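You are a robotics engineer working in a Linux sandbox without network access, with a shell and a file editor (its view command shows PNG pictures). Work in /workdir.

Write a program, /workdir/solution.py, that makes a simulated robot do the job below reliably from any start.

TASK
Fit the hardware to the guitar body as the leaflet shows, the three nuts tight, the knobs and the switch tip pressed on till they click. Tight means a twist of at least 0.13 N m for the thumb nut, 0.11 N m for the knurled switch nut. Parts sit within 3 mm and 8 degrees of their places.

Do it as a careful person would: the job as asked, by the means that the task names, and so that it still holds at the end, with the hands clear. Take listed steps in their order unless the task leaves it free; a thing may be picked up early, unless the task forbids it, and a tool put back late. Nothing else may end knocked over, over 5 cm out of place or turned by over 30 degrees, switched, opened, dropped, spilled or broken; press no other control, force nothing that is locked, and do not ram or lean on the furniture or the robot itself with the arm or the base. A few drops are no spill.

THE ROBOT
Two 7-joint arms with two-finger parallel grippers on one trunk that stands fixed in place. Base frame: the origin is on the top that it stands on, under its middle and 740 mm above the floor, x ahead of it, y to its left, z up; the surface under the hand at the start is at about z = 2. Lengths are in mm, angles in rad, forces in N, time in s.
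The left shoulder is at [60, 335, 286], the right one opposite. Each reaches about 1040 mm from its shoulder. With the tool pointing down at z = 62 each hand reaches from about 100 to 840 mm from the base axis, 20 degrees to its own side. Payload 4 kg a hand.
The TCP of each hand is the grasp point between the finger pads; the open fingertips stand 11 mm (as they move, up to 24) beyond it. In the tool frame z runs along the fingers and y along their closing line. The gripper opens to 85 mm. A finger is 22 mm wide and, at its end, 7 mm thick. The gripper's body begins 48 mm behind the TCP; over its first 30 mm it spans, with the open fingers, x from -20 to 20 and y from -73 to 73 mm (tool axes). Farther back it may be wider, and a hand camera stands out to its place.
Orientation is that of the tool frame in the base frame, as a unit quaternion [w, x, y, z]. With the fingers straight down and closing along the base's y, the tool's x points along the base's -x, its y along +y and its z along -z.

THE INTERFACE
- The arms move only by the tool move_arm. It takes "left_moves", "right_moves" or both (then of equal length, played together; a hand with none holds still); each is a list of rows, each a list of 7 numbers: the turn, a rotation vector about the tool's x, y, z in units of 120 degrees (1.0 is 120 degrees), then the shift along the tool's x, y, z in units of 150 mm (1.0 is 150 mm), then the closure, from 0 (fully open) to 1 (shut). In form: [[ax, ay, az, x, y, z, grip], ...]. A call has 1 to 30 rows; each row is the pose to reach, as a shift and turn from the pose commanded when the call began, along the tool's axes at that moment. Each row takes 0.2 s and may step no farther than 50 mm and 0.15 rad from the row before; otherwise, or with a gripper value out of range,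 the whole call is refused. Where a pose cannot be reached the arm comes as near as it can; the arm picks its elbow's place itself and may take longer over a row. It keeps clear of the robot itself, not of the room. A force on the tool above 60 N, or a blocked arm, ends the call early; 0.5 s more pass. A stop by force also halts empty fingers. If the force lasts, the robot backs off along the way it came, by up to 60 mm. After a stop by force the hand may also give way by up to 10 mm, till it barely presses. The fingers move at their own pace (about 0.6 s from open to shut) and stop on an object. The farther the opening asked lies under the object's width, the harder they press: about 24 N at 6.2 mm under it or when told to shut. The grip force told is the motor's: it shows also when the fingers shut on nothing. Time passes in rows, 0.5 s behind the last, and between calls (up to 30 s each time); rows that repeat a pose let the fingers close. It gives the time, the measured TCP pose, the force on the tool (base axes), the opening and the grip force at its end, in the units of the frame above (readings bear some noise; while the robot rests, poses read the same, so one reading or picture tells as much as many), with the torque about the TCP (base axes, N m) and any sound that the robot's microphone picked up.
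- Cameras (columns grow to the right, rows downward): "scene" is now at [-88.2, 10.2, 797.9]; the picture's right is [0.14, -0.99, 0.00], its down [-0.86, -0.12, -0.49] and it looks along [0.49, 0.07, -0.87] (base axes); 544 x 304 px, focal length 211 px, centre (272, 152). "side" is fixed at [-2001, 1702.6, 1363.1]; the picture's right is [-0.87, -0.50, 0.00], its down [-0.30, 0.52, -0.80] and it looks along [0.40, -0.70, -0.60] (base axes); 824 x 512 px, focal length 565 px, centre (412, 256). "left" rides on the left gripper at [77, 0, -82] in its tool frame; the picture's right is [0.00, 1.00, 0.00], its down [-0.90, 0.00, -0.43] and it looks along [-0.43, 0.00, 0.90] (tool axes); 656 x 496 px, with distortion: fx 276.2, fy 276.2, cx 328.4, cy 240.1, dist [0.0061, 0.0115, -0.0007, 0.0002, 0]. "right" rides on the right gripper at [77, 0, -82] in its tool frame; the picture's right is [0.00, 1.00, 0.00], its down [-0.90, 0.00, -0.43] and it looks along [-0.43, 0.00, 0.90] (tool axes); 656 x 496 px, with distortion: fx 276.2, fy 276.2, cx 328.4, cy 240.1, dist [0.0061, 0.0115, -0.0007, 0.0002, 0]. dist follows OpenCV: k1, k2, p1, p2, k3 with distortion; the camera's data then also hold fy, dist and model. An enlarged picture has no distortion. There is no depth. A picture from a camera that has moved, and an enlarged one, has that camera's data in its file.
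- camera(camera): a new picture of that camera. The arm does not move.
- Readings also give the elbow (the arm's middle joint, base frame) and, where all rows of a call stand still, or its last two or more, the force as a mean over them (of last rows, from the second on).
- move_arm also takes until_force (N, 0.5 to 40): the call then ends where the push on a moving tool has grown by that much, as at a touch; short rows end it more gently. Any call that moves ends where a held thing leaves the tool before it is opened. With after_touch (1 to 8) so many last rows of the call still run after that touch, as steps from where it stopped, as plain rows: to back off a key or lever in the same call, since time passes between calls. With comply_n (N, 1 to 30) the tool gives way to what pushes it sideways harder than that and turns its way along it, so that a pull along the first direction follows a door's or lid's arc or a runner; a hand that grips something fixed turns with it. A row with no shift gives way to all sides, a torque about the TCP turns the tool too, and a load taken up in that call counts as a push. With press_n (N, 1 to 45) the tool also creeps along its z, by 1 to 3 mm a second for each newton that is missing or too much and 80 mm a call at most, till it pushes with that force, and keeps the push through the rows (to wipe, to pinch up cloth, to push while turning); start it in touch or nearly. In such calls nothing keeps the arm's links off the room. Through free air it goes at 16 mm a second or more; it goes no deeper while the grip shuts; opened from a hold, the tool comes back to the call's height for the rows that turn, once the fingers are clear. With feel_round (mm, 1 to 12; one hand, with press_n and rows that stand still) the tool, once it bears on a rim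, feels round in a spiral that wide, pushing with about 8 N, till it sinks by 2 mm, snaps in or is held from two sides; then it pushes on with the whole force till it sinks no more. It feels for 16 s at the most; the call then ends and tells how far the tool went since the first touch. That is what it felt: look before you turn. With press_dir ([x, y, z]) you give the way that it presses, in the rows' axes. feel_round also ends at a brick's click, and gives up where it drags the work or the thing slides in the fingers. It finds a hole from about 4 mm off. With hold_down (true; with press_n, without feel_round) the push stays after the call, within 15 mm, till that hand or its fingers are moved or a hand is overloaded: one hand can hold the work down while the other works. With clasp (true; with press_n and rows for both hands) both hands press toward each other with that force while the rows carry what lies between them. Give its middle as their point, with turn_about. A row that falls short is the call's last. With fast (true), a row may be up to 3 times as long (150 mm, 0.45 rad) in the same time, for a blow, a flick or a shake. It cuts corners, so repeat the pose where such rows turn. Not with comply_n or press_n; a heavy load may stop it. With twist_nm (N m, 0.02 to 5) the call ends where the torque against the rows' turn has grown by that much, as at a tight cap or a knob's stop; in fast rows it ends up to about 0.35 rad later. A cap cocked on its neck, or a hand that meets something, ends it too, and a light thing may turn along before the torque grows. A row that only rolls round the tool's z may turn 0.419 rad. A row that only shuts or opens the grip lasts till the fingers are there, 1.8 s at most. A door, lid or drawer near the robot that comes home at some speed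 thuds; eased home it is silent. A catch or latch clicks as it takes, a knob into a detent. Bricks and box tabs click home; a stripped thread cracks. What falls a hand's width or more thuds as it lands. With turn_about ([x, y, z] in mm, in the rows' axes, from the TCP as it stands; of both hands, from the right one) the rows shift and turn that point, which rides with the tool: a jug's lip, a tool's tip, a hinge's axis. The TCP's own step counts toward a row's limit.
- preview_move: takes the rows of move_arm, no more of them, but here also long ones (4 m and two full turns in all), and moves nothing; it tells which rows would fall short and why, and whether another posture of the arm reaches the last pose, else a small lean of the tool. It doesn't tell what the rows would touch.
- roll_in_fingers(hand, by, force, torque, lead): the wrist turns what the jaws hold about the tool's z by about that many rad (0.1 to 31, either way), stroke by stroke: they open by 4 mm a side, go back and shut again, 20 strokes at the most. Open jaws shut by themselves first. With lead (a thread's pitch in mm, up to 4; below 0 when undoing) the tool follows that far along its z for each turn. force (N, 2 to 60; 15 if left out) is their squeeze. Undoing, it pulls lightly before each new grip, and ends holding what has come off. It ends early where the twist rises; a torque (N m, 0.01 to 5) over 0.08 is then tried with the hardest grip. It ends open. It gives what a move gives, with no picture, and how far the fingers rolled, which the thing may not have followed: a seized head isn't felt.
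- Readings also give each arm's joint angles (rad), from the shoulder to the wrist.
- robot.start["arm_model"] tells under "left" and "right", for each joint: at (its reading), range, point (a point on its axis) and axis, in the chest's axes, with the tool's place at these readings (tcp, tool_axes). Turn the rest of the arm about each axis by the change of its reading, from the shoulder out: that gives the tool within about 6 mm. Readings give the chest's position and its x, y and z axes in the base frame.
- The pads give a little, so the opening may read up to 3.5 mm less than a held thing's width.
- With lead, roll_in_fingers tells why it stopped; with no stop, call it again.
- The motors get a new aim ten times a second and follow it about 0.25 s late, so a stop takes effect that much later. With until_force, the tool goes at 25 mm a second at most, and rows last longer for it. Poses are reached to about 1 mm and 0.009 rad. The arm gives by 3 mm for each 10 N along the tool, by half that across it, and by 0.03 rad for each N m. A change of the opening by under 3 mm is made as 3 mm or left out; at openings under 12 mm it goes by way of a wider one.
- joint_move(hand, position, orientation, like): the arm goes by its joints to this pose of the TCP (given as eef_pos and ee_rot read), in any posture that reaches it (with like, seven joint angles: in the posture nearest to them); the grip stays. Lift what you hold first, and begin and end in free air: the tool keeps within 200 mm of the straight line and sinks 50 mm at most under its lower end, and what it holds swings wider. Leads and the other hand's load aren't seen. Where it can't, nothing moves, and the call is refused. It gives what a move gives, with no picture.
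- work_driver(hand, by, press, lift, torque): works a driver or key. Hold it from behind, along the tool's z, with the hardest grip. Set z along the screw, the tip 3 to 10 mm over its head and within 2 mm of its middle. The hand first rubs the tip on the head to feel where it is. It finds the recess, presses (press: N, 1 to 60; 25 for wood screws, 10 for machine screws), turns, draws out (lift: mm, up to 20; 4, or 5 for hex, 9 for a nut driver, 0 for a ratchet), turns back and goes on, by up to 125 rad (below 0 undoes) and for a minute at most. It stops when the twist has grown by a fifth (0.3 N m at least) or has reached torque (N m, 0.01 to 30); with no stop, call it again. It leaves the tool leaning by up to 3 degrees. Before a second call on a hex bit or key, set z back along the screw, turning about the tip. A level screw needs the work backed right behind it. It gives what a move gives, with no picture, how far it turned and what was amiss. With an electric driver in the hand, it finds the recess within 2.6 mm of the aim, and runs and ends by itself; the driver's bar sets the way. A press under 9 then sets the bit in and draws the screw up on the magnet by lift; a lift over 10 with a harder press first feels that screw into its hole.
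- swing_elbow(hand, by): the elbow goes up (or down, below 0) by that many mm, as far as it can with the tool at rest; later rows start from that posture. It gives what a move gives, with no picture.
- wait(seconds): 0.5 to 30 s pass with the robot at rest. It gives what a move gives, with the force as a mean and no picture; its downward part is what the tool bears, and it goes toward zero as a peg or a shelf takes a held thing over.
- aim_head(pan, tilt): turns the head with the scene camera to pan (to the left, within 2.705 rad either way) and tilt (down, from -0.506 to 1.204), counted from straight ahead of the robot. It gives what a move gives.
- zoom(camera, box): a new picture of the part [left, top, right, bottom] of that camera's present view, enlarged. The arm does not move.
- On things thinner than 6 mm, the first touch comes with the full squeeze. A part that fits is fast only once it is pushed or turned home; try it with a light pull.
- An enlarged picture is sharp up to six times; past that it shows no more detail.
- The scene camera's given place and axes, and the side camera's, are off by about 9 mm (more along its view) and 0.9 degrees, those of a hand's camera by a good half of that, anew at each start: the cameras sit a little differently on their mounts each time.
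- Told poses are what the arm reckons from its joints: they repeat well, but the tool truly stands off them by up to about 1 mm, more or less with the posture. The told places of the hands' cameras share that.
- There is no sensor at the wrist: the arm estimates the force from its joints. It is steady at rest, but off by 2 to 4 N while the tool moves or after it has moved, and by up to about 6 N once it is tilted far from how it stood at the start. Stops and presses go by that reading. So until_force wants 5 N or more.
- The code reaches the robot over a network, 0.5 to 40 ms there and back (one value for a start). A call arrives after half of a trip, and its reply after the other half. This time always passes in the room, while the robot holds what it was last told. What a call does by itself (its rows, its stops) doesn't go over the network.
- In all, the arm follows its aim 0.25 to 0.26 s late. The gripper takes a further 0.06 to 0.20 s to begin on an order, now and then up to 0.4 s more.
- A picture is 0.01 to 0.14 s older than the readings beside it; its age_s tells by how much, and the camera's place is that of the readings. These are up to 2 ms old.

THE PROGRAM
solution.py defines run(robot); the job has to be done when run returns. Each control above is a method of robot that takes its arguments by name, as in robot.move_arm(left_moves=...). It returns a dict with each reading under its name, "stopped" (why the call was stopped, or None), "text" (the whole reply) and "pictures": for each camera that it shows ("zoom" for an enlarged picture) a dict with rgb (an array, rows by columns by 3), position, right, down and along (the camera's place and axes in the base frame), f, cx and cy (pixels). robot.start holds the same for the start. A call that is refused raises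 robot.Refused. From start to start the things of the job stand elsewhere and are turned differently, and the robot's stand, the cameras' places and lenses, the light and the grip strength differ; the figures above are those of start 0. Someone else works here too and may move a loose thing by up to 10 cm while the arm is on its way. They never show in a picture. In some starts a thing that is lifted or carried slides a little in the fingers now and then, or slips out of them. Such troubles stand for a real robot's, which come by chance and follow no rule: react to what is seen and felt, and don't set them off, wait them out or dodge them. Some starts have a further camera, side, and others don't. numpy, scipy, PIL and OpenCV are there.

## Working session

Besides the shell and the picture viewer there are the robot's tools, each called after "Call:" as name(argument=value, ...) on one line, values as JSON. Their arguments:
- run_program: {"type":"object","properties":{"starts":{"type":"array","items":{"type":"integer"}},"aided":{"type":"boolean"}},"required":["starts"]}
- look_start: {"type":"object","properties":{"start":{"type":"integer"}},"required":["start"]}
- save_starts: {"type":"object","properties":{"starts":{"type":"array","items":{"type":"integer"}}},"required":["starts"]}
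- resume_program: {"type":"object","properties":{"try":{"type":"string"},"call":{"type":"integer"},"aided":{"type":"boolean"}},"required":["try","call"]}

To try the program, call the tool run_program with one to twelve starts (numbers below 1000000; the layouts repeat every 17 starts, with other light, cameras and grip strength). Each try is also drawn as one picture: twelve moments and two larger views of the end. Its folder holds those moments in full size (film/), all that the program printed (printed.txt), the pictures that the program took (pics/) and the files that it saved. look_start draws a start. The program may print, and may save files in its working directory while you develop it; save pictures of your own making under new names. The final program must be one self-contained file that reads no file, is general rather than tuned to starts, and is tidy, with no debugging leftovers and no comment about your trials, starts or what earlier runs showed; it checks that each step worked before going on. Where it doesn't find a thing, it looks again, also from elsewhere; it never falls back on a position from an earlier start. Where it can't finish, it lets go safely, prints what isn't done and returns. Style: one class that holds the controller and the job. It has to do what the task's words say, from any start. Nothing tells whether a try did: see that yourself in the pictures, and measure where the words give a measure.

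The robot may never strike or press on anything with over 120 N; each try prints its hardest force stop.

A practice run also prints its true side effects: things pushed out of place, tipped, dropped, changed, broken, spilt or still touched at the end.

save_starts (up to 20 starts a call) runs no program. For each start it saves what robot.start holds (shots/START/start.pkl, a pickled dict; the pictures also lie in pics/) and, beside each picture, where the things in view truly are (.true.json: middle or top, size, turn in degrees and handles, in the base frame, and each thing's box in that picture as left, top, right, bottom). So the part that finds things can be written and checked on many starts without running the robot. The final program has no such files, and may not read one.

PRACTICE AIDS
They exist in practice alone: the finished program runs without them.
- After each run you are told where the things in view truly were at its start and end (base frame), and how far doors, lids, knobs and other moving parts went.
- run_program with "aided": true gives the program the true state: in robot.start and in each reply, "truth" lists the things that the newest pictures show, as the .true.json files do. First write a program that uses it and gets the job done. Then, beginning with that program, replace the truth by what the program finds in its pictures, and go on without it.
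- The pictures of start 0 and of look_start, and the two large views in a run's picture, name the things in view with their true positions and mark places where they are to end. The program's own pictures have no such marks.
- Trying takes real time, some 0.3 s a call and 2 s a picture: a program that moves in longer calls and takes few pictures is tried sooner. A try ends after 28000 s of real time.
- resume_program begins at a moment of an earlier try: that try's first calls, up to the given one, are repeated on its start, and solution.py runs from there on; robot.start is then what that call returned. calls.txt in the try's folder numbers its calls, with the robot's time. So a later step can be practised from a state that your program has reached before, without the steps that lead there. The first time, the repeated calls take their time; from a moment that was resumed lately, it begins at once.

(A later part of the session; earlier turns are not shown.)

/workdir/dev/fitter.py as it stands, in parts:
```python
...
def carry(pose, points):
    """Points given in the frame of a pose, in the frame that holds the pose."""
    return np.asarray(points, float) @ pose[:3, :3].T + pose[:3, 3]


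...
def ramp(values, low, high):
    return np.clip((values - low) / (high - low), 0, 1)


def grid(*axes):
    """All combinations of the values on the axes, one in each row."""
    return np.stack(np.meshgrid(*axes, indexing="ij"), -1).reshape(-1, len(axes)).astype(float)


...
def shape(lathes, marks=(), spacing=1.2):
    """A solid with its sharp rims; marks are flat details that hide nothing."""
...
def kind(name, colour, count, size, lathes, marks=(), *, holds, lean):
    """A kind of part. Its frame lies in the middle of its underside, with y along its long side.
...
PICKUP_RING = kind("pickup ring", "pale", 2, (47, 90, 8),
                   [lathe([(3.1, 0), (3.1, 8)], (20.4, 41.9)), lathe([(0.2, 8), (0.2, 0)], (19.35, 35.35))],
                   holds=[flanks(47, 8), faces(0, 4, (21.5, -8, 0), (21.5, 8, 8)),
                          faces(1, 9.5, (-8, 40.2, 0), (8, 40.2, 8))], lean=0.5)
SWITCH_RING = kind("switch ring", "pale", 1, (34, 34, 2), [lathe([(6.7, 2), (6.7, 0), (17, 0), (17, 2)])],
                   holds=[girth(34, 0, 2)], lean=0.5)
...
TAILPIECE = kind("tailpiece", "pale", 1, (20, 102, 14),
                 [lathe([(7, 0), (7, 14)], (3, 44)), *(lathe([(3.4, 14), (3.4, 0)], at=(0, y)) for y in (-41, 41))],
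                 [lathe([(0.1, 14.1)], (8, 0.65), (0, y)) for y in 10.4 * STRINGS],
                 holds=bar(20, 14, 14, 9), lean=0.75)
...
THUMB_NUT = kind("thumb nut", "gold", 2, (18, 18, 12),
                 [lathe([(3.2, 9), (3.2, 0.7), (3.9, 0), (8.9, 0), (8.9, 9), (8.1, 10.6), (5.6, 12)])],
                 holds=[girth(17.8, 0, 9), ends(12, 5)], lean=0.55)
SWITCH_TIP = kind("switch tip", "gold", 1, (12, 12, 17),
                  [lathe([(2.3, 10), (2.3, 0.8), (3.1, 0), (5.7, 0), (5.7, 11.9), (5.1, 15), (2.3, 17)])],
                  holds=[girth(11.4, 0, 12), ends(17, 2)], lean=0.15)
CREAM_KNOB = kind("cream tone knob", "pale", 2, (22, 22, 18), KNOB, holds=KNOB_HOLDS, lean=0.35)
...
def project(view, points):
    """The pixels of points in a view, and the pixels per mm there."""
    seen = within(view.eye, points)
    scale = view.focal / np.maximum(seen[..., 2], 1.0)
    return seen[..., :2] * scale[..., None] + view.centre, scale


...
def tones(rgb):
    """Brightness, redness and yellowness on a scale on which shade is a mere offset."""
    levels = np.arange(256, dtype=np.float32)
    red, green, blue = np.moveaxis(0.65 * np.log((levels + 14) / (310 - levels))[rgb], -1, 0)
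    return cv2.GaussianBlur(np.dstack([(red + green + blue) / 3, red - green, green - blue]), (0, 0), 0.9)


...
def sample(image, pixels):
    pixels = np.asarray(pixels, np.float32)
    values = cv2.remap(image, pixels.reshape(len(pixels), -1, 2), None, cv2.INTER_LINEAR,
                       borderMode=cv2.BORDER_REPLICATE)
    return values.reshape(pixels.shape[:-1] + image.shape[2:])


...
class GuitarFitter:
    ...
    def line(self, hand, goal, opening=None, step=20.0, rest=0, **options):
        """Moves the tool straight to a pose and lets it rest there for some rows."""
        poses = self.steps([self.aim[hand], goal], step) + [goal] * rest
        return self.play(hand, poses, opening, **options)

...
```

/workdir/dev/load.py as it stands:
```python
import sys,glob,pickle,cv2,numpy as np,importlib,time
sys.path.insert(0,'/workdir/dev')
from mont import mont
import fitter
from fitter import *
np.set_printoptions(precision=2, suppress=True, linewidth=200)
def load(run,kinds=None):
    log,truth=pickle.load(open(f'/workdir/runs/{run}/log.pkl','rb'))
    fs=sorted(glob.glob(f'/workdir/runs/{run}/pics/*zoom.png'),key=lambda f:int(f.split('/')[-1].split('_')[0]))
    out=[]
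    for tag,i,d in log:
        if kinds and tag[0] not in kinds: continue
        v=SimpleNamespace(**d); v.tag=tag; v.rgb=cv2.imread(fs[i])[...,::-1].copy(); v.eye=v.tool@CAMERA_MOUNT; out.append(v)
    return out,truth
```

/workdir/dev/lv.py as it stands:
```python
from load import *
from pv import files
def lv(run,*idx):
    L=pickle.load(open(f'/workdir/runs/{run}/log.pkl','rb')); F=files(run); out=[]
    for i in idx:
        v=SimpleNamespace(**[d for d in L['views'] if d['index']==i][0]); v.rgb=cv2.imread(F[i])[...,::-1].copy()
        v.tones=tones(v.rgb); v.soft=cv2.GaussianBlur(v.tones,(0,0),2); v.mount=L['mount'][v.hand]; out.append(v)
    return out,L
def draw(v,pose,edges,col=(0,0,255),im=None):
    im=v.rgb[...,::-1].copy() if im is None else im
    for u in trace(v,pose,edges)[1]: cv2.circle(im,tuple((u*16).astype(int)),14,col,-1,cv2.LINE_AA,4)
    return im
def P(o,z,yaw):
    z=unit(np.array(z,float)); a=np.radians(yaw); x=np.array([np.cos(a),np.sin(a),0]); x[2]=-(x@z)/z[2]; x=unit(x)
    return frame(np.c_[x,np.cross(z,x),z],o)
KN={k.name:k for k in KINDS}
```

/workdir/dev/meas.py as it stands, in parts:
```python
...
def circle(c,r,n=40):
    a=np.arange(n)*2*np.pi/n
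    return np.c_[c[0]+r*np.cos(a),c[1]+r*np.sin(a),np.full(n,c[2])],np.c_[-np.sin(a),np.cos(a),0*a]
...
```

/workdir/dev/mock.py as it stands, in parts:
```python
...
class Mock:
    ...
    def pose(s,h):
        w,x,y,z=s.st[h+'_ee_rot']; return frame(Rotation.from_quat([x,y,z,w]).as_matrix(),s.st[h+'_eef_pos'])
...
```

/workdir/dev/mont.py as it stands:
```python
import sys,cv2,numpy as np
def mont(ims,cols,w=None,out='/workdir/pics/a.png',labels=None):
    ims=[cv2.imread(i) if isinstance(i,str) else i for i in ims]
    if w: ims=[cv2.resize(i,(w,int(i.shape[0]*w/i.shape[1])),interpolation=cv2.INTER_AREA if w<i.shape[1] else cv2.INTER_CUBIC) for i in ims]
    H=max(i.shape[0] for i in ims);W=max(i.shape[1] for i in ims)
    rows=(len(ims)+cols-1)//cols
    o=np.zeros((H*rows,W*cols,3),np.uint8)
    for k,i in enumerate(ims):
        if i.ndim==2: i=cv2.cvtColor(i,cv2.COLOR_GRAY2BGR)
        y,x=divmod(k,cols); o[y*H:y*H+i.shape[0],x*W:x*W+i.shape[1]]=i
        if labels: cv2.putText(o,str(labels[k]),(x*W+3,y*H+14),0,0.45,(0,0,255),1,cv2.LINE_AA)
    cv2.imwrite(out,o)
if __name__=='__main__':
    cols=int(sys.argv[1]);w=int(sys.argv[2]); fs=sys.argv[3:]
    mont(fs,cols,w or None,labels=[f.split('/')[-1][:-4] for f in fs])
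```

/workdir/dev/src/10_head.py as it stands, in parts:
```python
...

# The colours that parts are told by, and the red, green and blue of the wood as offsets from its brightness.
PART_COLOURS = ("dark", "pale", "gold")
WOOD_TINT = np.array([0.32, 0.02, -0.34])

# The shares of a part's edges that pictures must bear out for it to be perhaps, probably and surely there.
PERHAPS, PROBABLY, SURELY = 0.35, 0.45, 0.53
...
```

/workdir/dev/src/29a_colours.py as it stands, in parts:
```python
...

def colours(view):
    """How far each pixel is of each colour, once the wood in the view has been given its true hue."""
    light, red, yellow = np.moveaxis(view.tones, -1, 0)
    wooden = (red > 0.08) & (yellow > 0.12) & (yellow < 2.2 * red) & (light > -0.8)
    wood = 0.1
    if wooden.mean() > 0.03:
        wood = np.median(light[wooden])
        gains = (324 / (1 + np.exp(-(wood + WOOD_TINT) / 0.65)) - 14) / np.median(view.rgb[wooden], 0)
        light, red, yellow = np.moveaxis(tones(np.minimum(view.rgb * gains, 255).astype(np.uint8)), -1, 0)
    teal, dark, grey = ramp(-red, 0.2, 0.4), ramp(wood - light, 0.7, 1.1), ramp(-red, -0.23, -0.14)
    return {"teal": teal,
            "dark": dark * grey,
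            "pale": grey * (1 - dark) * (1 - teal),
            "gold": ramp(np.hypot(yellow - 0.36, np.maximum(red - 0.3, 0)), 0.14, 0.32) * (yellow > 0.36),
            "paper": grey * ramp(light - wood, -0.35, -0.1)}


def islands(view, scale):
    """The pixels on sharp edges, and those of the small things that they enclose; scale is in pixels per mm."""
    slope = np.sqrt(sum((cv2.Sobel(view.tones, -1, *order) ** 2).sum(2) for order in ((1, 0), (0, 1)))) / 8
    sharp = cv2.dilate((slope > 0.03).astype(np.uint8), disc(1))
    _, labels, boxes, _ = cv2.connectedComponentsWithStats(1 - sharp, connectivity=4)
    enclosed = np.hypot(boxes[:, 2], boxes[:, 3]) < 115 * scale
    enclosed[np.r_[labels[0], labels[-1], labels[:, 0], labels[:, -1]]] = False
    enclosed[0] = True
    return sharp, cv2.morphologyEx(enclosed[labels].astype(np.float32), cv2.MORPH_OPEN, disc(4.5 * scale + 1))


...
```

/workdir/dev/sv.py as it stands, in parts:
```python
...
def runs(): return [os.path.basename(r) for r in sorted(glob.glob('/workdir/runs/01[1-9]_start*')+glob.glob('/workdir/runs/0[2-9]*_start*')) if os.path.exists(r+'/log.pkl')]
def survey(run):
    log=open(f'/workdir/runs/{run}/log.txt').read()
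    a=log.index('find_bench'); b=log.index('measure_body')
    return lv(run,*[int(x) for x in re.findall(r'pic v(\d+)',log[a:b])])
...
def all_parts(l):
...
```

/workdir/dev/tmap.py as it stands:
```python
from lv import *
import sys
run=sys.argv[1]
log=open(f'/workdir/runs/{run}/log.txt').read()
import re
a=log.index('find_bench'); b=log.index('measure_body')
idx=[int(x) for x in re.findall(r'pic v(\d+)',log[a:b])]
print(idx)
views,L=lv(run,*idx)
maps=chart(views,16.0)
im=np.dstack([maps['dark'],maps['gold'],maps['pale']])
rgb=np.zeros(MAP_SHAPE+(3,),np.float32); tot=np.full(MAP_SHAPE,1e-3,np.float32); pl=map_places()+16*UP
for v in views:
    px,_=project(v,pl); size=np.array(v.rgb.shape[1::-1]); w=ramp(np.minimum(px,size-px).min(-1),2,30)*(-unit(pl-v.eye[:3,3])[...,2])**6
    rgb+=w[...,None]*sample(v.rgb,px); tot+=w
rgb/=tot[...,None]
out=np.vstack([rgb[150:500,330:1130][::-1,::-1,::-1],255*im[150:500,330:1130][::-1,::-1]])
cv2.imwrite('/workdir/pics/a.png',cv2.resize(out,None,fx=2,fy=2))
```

View /workdir/pics/a.png

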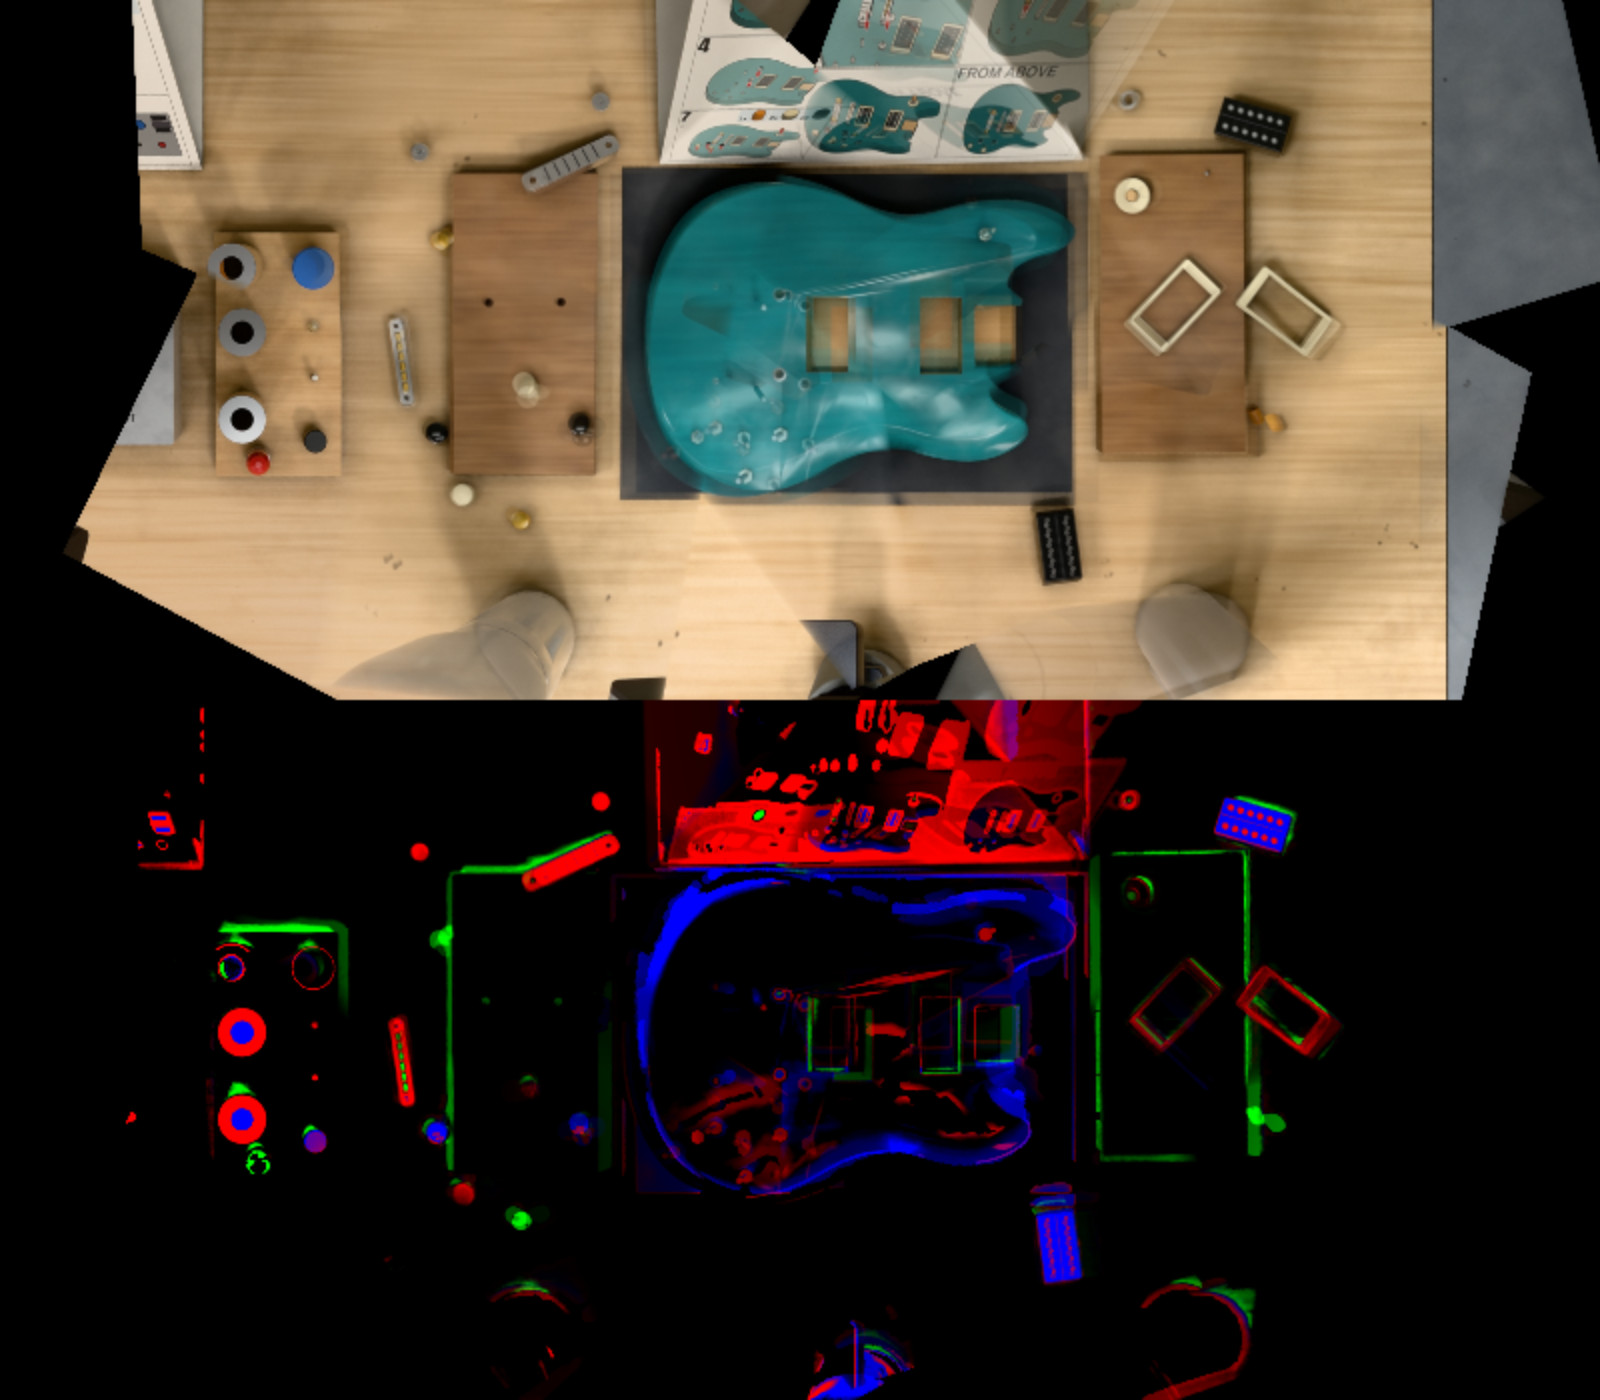

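```bash
cd /workdir/dev; cat > tcol2.py <<'E'
from sv import *
S=[]
for run in runs():
    try: V,L=survey(run)
    except Exception as e: continue
    T=all_parts(int(run.split('start')[1])%17); rng=np.random.default_rng(0)
    for v in V:
        light,red,yellow=np.moveaxis(v.tones,-1,0)
        wooden=(red>0.08)&(yellow>0.12)&(yellow<2.2*red)&(light>-0.8)
        rgb=cv2.GaussianBlur(v.rgb,(0,0),.9); sub=rgb[wooden][::200] if wooden.mean()>.03 else None
        if sub is None: continue
        def add(n,Pn):
            u,_=project(v,Pn); ok=((u>5)&(u<np.array(v.rgb.shape[1::-1])-5)).all(1)
            if ok.all(): return np.median(sample(rgb,u),0)
        smp=[]
        for p in T:
            if p.kind in(CREAM_KNOB,SWITCH_RING,PICKUP_RING,TAILPIECE,THUMB_NUT,SWITCH_TIP) :
                Pn=carry(p.pose,p.kind.skin); Pn=Pn[Pn[:,2]>Pn[:,2].max()-(1.5 if p.pose[2,2]>.99 else 6)]
                c=add(0,Pn)
                if c is not None: smp.append(('steel' if p.kind is TAILPIECE else 'gold' if p.kind.colour=='gold' else 'cream',c))
        for b in L['boards']:
            for k in range(12):
                c=add(0,carry(b,grid([0,3],[0,3],[18])+rng.uniform(-1,1,3)*[130,55,0]))
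                if c is not None: smp.append(('board',c))
        for k in range(60):
            q=L['leaflet'][:3,3]*[0,1,0]+[rng.choice([130,620])+rng.uniform(-30,30),rng.choice([-1,1])*rng.uniform(400,480),0]
            c=add(0,q+grid([0,3],[0,3],[0]))
            if c is not None: smp.append(('bench',c))
        S.append((run,v.hand,sub,smp))
pickle.dump(S,open('/tmp/cols.pkl','wb'))
E
export OMP_NUM_THREADS=1 OPENBLAS_NUM_THREADS=1; python3 tcol2.py
cat > tcol3.py <<'E'
from load import *
S=pickle.load(open('/tmp/cols.pkl','rb'))
def T(c):
    g=0.65*np.log((np.asarray(c,float)+14)/(310-np.asarray(c,float))); return np.stack([g.mean(-1),g[...,0]-g[...,1],g[...,1]-g[...,2]],-1)
def LG(c):
    g=np.log(np.asarray(c,float)+5); return np.stack([g.mean(-1),g[...,0]-g[...,1],g[...,1]-g[...,2]],-1)
im=np.full((1200,1800,3),255,np.uint8); C=dict(cream=(0,170,0),steel=(120,120,120),gold=(0,0,255),board=(160,60,0),bench=(0,190,255))
for name in ('bench','board','gold','steel','cream'):
  for run,h,sub,smp in S:
    w=np.median(T(sub),0); wl=np.median(LG(sub),0)
    al=np.vstack([s for r,hh,s,_ in S if r==run and hh==h]); wa=np.median(LG(al),0)
    for n,c in smp:
        if n!=name: continue
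        a=T(c)-w; b=LG(c)-wl; d=LG(c)-wa
        for k,(x,y,s) in enumerate([(a[1],a[0],1),(b[1],b[0],1.6),(d[1],d[0],1.6)]): cv2.circle(im,(int(600*k+350+x*700*s),int(300-y*250)),2,C[n],-1)
        for k,(x,y,s) in enumerate([(a[1],a[2],1),(b[1],b[2],1.6),(d[1],d[2],1.6)]): cv2.circle(im,(int(600*k+350+x*700*s),int(950-y*400)),2,C[n],-1)
for k in range(3):
    for x in(-.3,-.2,-.1,0,.1): X=int(600*k+350+x*700*(1.6 if k else 1)); cv2.line(im,(X,0),(X,1200),(200,200,200))
cv2.imwrite('/workdir/pics/a.png',im)
E
python3 tcol3.py
```

```text
(no output)
```

View /workdir/pics/a.png

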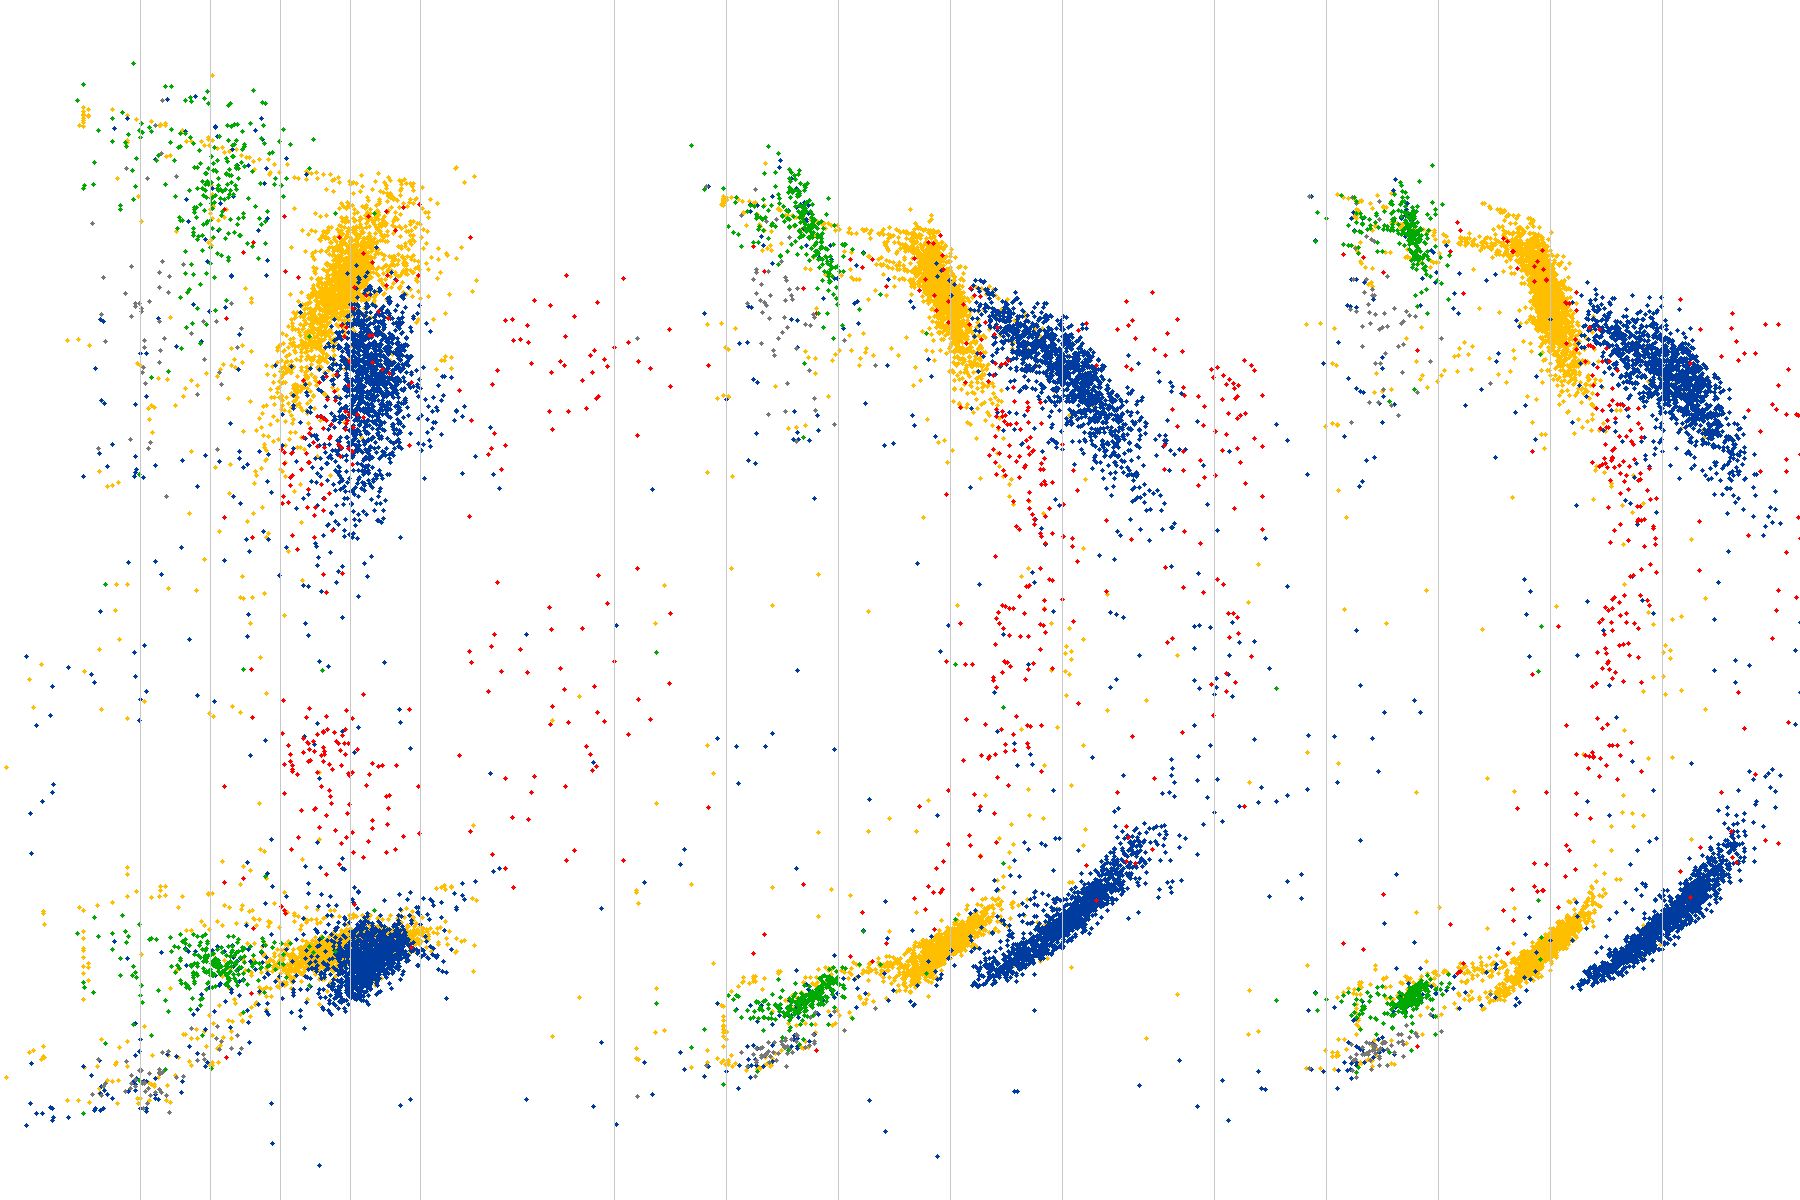

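```bash
cd /workdir/dev; python3 - <<'E'
p='/workdir/dev/src/29a_colours.py'; s=open(p).read()
a=s.index('def colours(view):'); b=s.index('def islands')
s=s[:a]+'''def colours(view):
    """How far each pixel is of each colour, judged against the wood in the view."""
    light, red, yellow = np.moveaxis(view.tones, -1, 0)
    levels = cv2.GaussianBlur(view.rgb + np.float32(5), (0, 0), 0.9)
    warmth = np.log(levels[..., 0] / levels[..., 1])
    wooden = (red > 0.08) & (yellow > 0.12) & (yellow < 2.2 * red) & (light > -0.8)
    wood, warm = np.array([0.1, 0.25, 0.33]), 0.15
    if wooden.mean() > 0.03:
        wood, warm = np.median(view.tones[wooden], 0), np.percentile(warmth[wooden], 30)
    teal, dark, grey = ramp(-red, 0.2, 0.4), ramp(wood[0] - light, 0.7, 1.1), ramp(warm - warmth, 0.035, 0.085)
    return {"teal": teal,
            "dark": dark * ramp(-red, -0.75 * wood[1], -0.45 * wood[1]),
            "pale": grey * (1 - dark) * (1 - teal),
            "gold": ramp(np.hypot(yellow - wood[2], np.maximum(red - wood[1], 0)), 0.14, 0.32) * (yellow > wood[2]),
            "paper": grey * ramp(light - wood[0], -0.35, -0.1)}


'''+s[b:]
open(p,'w').write(s)
p='/workdir/dev/src/10_head.py'; s=open(p).read()
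s=s.replace('''
# The colours that parts are told by, and the red, green and blue of the wood as offsets from its brightness.
PART_COLOURS = ("dark", "pale", "gold")
WOOD_TINT = np.array([0.32, 0.02, -0.34])
''','''PART_COLOURS = ("dark", "pale", "gold")
''')
open(p,'w').write(s)
E
./build.sh logged.py; export OMP_NUM_THREADS=1 OPENBLAS_NUM_THREADS=1; python3 tstock.py 0/2 > /tmp/new.txt & python3 tstock.py 1/2 > /tmp/new2.txt;  python3 tmap.py 014_start10; wait; sort /tmp/new.txt /tmp/new2.txt; python3 - <<'E'
from sv import *
for r in runs():
    L=pickle.load(open(f'/workdir/runs/{r}/log.pkl','rb')); print(r[9:],[int(np.degrees(np.arctan2(b[1,0],b[0,0]))) for b in L['boards']],end='; ')
E
```

```text
[8, 9, 10, 11, 12, 13, 14, 15, 16, 17, 18, 19]
012_start0 L 0 found 17 / 17 [] misses 0  LOST []
012_start7 L 7 found 17 / 17 ['humbuc:13'] misses 0  LOST []
014_start1 L 1 found 16 / 16 [] misses 14 bridge[302 732] bridge[32 32] bridge[424 506] bridge[394 560] bridge[452 668] bridge[132 668] switch LOST []
014_start10 L 10 found 15 / 15 [] misses 17 knurle[ 576 -324] knurle[480 242] knurle[212  46] knurle[ 542 -466] knurle[ 304 -192] knurle[292  26 LOST []
014_start2 L 2 found 17 / 17 ['humbuc:17'] misses 0  LOST []
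014_start3 L 3 found 17 / 17 ['humbuc:12'] misses 0  LOST []
014_start4 L 4 found 17 / 17 [] misses 0  LOST []
014_start5 L 5 found 17 / 17 ['humbuc:16'] misses 2 bridge[220 120] thumb [ 688 -164] LOST []
014_start6 L 6 found 14 / 17 [] misses 16 tailpi[ 34 540] tailpi[ 32 -30] tailpi[ 38 490] tailpi[ 390 -212] tailpi[200 468] tailpi[ 378 -184]  LOST ['tailpiece', 'bridge post', 'bridge post']
014_start8 L 8 found 16 / 16 [] misses 9 cream [ 220 -208] thumb [58 -4] thumb [268  10] thumb [ 218 -208] thumb [324 432] thumb [276 430] th LOST []
015_start340 L 0 found 17 / 17 ['humbuc:16'] misses 0  LOST []
015_start342 L 2 found 17 / 17 [] misses 0  LOST []
015_start343 L 3 found 17 / 17 ['bridge:15'] misses 5 bridge[280 144] bridge[268 -12] bridge[382  94] bridge[304  44] bridge[270   8] LOST []
015_start345 L 5 found 17 / 17 ['humbuc:12'] misses 1 thumb [194 470] LOST []
015_start346 L 6 found 17 / 17 [] misses 0  LOST []
015_start347 L 7 found 17 / 17 [] misses 0  LOST []
015_start352 L 12 found 16 / 16 [] misses 8 knurle[ 190 -408] knurle[232  82] knurle[402 244] knurle[ 672 -206] knurle[ 690 -206] knurle[ 656 -2 LOST []
015_start354 L 14 found 15 / 15 [] misses 17 bridge[ 136 -662] knurle[ 136 -662] knurle[ 326 -834] knurle[ 594 -806] knurle[ 150 -658] knurle[  3 LOST []
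015_start356 L 16 found 17 / 17 ['bridge:11'] misses 2 bridge[ 244 -112] bridge[ 458 -332] LOST []
0 [0, 0]; 7 [0, 3]; 1 [178, 1]; 10 [171, 0]; 2 [0, 0]; 3 [0, 176]; 4 [0, 0]; 5 [0, 0]; 6 [0, 176]; 8 [0, 0]; 340 [0, 0]; 342 [0, 0]; 343 [0, 176]; 345 [0]; 346 [0, 176]; 347 [0, 4]; 352 [166, 0]; 354 [0, 1]; 356 [0, 0]; [ WARN:0@5.815] global loadsave.cpp:1063 imwrite_ Unsupported depth image for selected encoder is fallbacked to CV_8U.
```

View /workdir/pics/a.png

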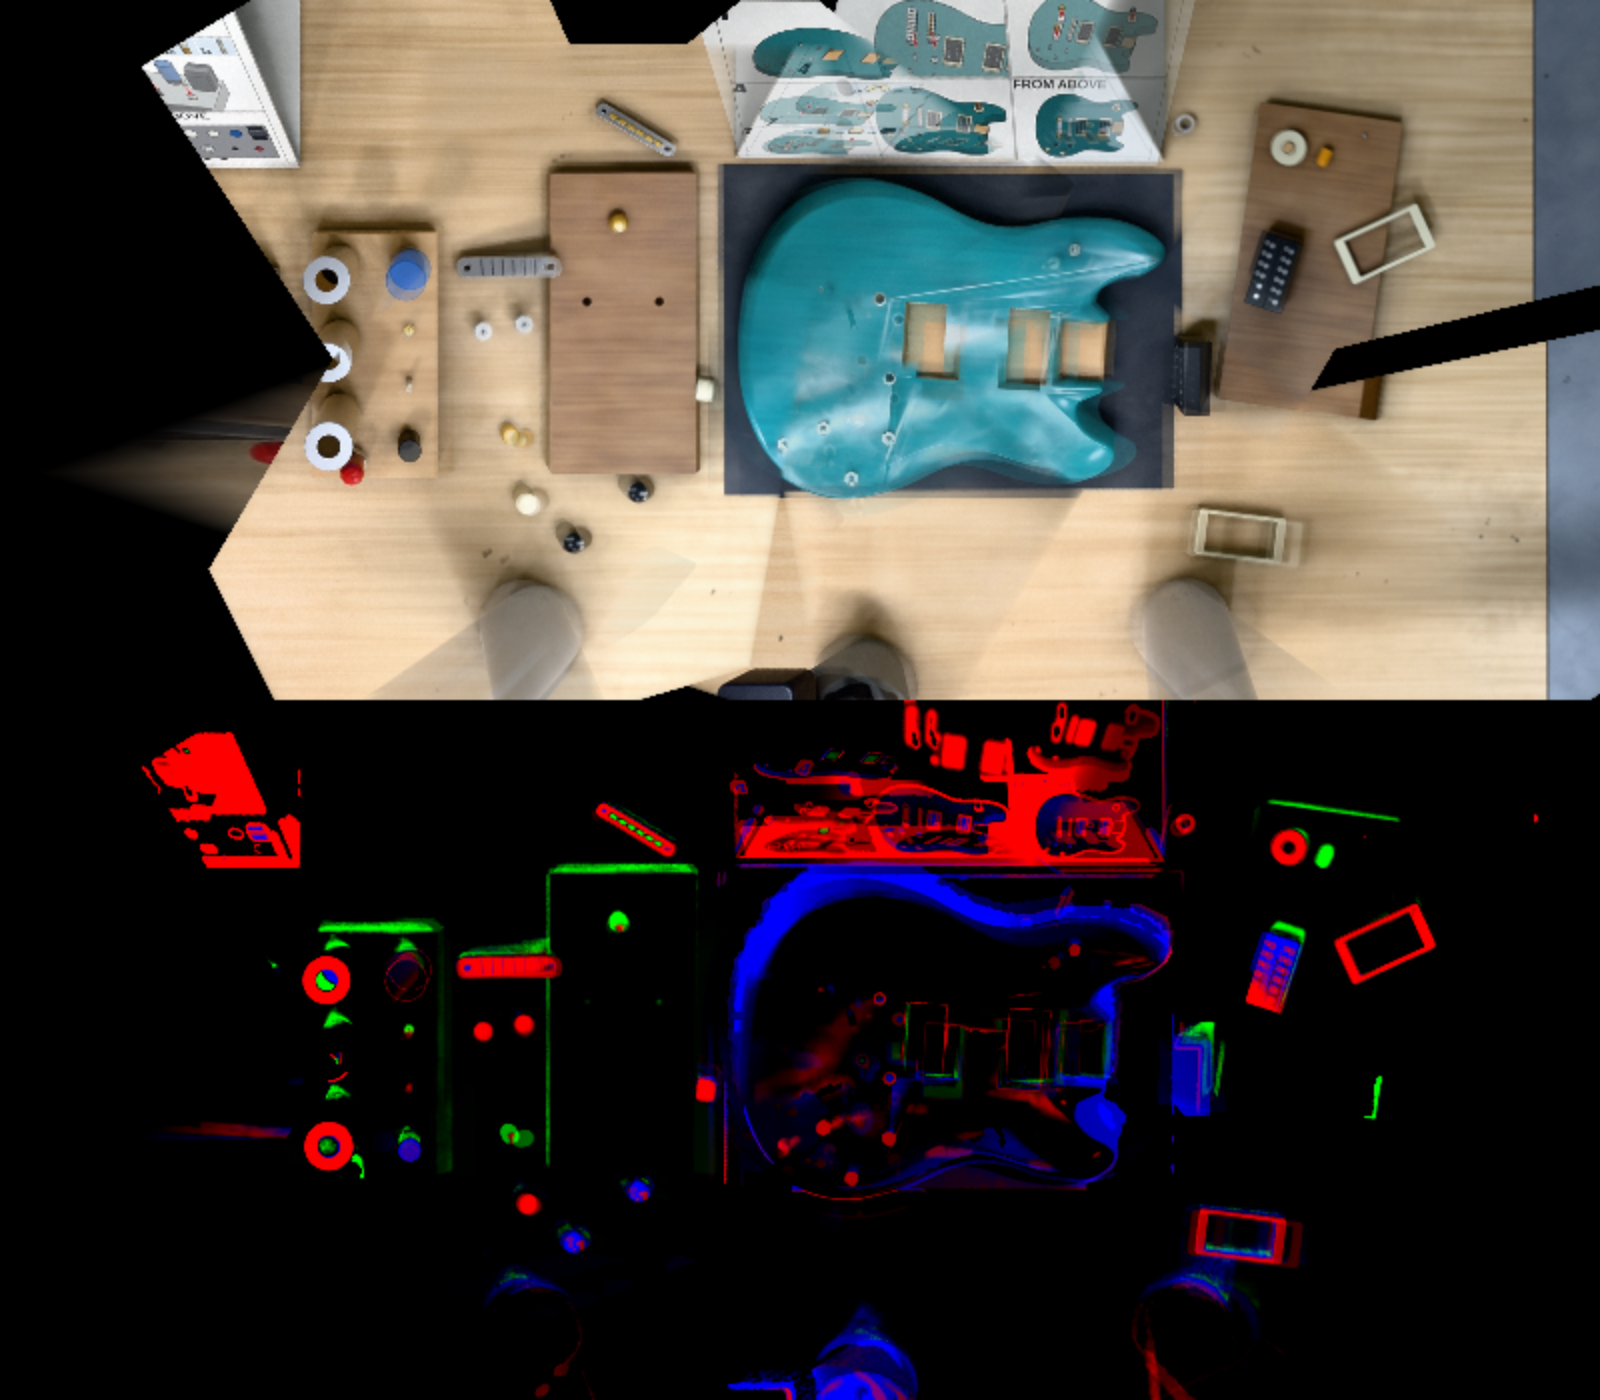

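```bash
cd /workdir/dev; export OMP_NUM_THREADS=1 OPENBLAS_NUM_THREADS=1; grep -h "support board" ../runs/01[45]_*/log.txt | awk -F= '{printf "%s ",$2}'; echo; grep -E "support board|boards" ../runs/015_start345/log.txt ../runs/014_start5/log.txt| cut -c1-400; python3 tmap.py 014_start6; cp ../pics/a.png /tmp/a1.png; python3 tmap.py 015_start345; python3 -c "
import cv2,numpy as np
a=cv2.imread('/tmp/a1.png'); b=cv2.imread('/workdir/pics/a.png'); cv2.imwrite('/workdir/pics/a.png',cv2.resize(np.hstack([a,b]),None,fx=.6,fy=.6,interpolation=cv2.INTER_AREA))"
```

```text
0.63 0.58 0.74 0.70 0.59 0.53 0.59 0.61 0.65 0.26 0.28 0.27 0.26 0.47 0.54 0.58 0.70 0.56 0.71 0.41 0.21 0.54 0.70 0.29 0.71 0.31 0.66 0.56 0.67 0.59 0.66 0.56 0.68 0.58 0.58 0.51 0.69 0.65 0.76 0.58 0.46 0.43 0.54 0.52 0.67 0.70 0.44 0.41 0.36 0.34 0.26 0.33 0.31 0.45 0.60 0.72 0.65 0.52 0.60 0.72 0.63 0.75 0.49 
../runs/015_start345/log.txt: support board_edges 155/353=0.44
../runs/015_start345/log.txt: support board_edges 146/358=0.41
../runs/015_start345/log.txt: support board_edges 60/167=0.36
../runs/015_start345/log.txt: support board_edges 128/382=0.34
../runs/015_start345/log.txt: support board_edges 102/389=0.26
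../runs/015_start345/log.txt: support board_edges 115/343=0.33
../runs/015_start345/log.txt: support board_edges 116/370=0.31
../runs/015_start345/log.txt:   body <[337.41  68.16  45.55] z[ 0. -0.  1.] yaw-86.69> boards [<[ 376.22 -264.49   -0.  ] z[-0. -0.  1.] yaw0.01>] leaflet <[538.  64.   0.] z[0. 0. 1.] yaw-1.00>
../runs/014_start5/log.txt: support board_edges 178/251=0.71
../runs/014_start5/log.txt: support board_edges 53/128=0.41
../runs/014_start5/log.txt: support board_edges 45/212=0.21
../runs/014_start5/log.txt: support board_edges 176/328=0.54
../runs/014_start5/log.txt:   body <[336.16  68.07  45.42] z[ 0. -0.  1.] yaw-86.67> boards [<[272.72 396.24   0.  ] z[-0.  0.  1.] yaw-0.39> <[ 374.55 -265.17   -0.  ] z[-0. -0.  1.] yaw0.11>] leaflet <[538.  64.   0.] z[0. 0. 1.] yaw-1.00>
../runs/014_start5/log.txt:   support board_edges 184/264=0.70
../runs/014_start5/log.txt:   support board_edges 51/175=0.29
../runs/014_start5/log.txt:   support board_edges 291/410=0.71
../runs/014_start5/log.txt:     body <[335.91  67.59  45.8 ] z[ 0. -0.  1.] yaw-86.86> boards [<[ 374.24 -264.88    0.  ] z[-0. -0.  1.] yaw0.00> <[273.   395.89   0.  ] z[-0. -0.  1.] yaw-0.20>] leaflet <[538.  64.   0.] z[0. 0. 1.] yaw-1.00>
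../runs/014_start5/log.txt:   support board_edges 48/157=0.31
../runs/014_start5/log.txt:   support board_edges 228/343=0.66
../runs/014_start5/log.txt:   support board_edges 169/299=0.56
../runs/014_start5/log.txt:     body <[335.99  67.44  45.6 ] z[ 0. -0.  1.] yaw-86.89> boards [<[273.36 395.78   0.  ] z[-0.  0.  1.] yaw-0.24> <[ 374.97 -265.24   -0.  ] z[0. 0. 1.] yaw-0.23>] leaflet <[540.  62.   0.] z[0. 0. 1.] yaw-1.00>
../runs/014_start5/log.txt:   support board_edges 257/381=0.67
../runs/014_start5/log.txt:   support board_edges 157/265=0.59
../runs/014_start5/log.txt:     body <[336.09  67.49  45.63] z[ 0. -0.  1.] yaw-86.87> boards [<[273.24 395.9   -0.  ] z[-0. -0.  1.] yaw-0.24> <[ 374.98 -265.25   -0.  ] z[0. 0. 1.] yaw-0.16>] leaflet <[538.  62.   0.] z[0. 0. 1.] yaw-1.00>
../runs/014_start5/log.txt:   support board_edges 260/390=0.66
../runs/014_start5/log.txt:   support board_edges 159/284=0.56
../runs/014_start5/log.txt:     body <[335.94  67.46  45.51] z[ 0. -0.  1.] yaw-86.85> boards [<[273.35 395.65   0.  ] z[-0. -0.  1.] yaw-0.23> <[ 374.81 -265.33   -0.  ] z[ 0. -0.  1.] yaw-0.18>] leaflet <[538.  64.   0.] z[0. 0. 1.] yaw-1.00>
[8, 9, 10, 11, 12, 13, 14, 15, 16, 17, 18, 19]
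[8, 9, 10, 11, 12, 13, 14, 15, 16, 17, 18, 19][ WARN:0@6.397] global loadsave.cpp:1063 imwrite_ Unsupported depth image for selected encoder is fallbacked to CV_8U.
[ WARN:0@5.934] global loadsave.cpp:1063 imwrite_ Unsupported depth image for selected encoder is fallbacked to CV_8U.
```

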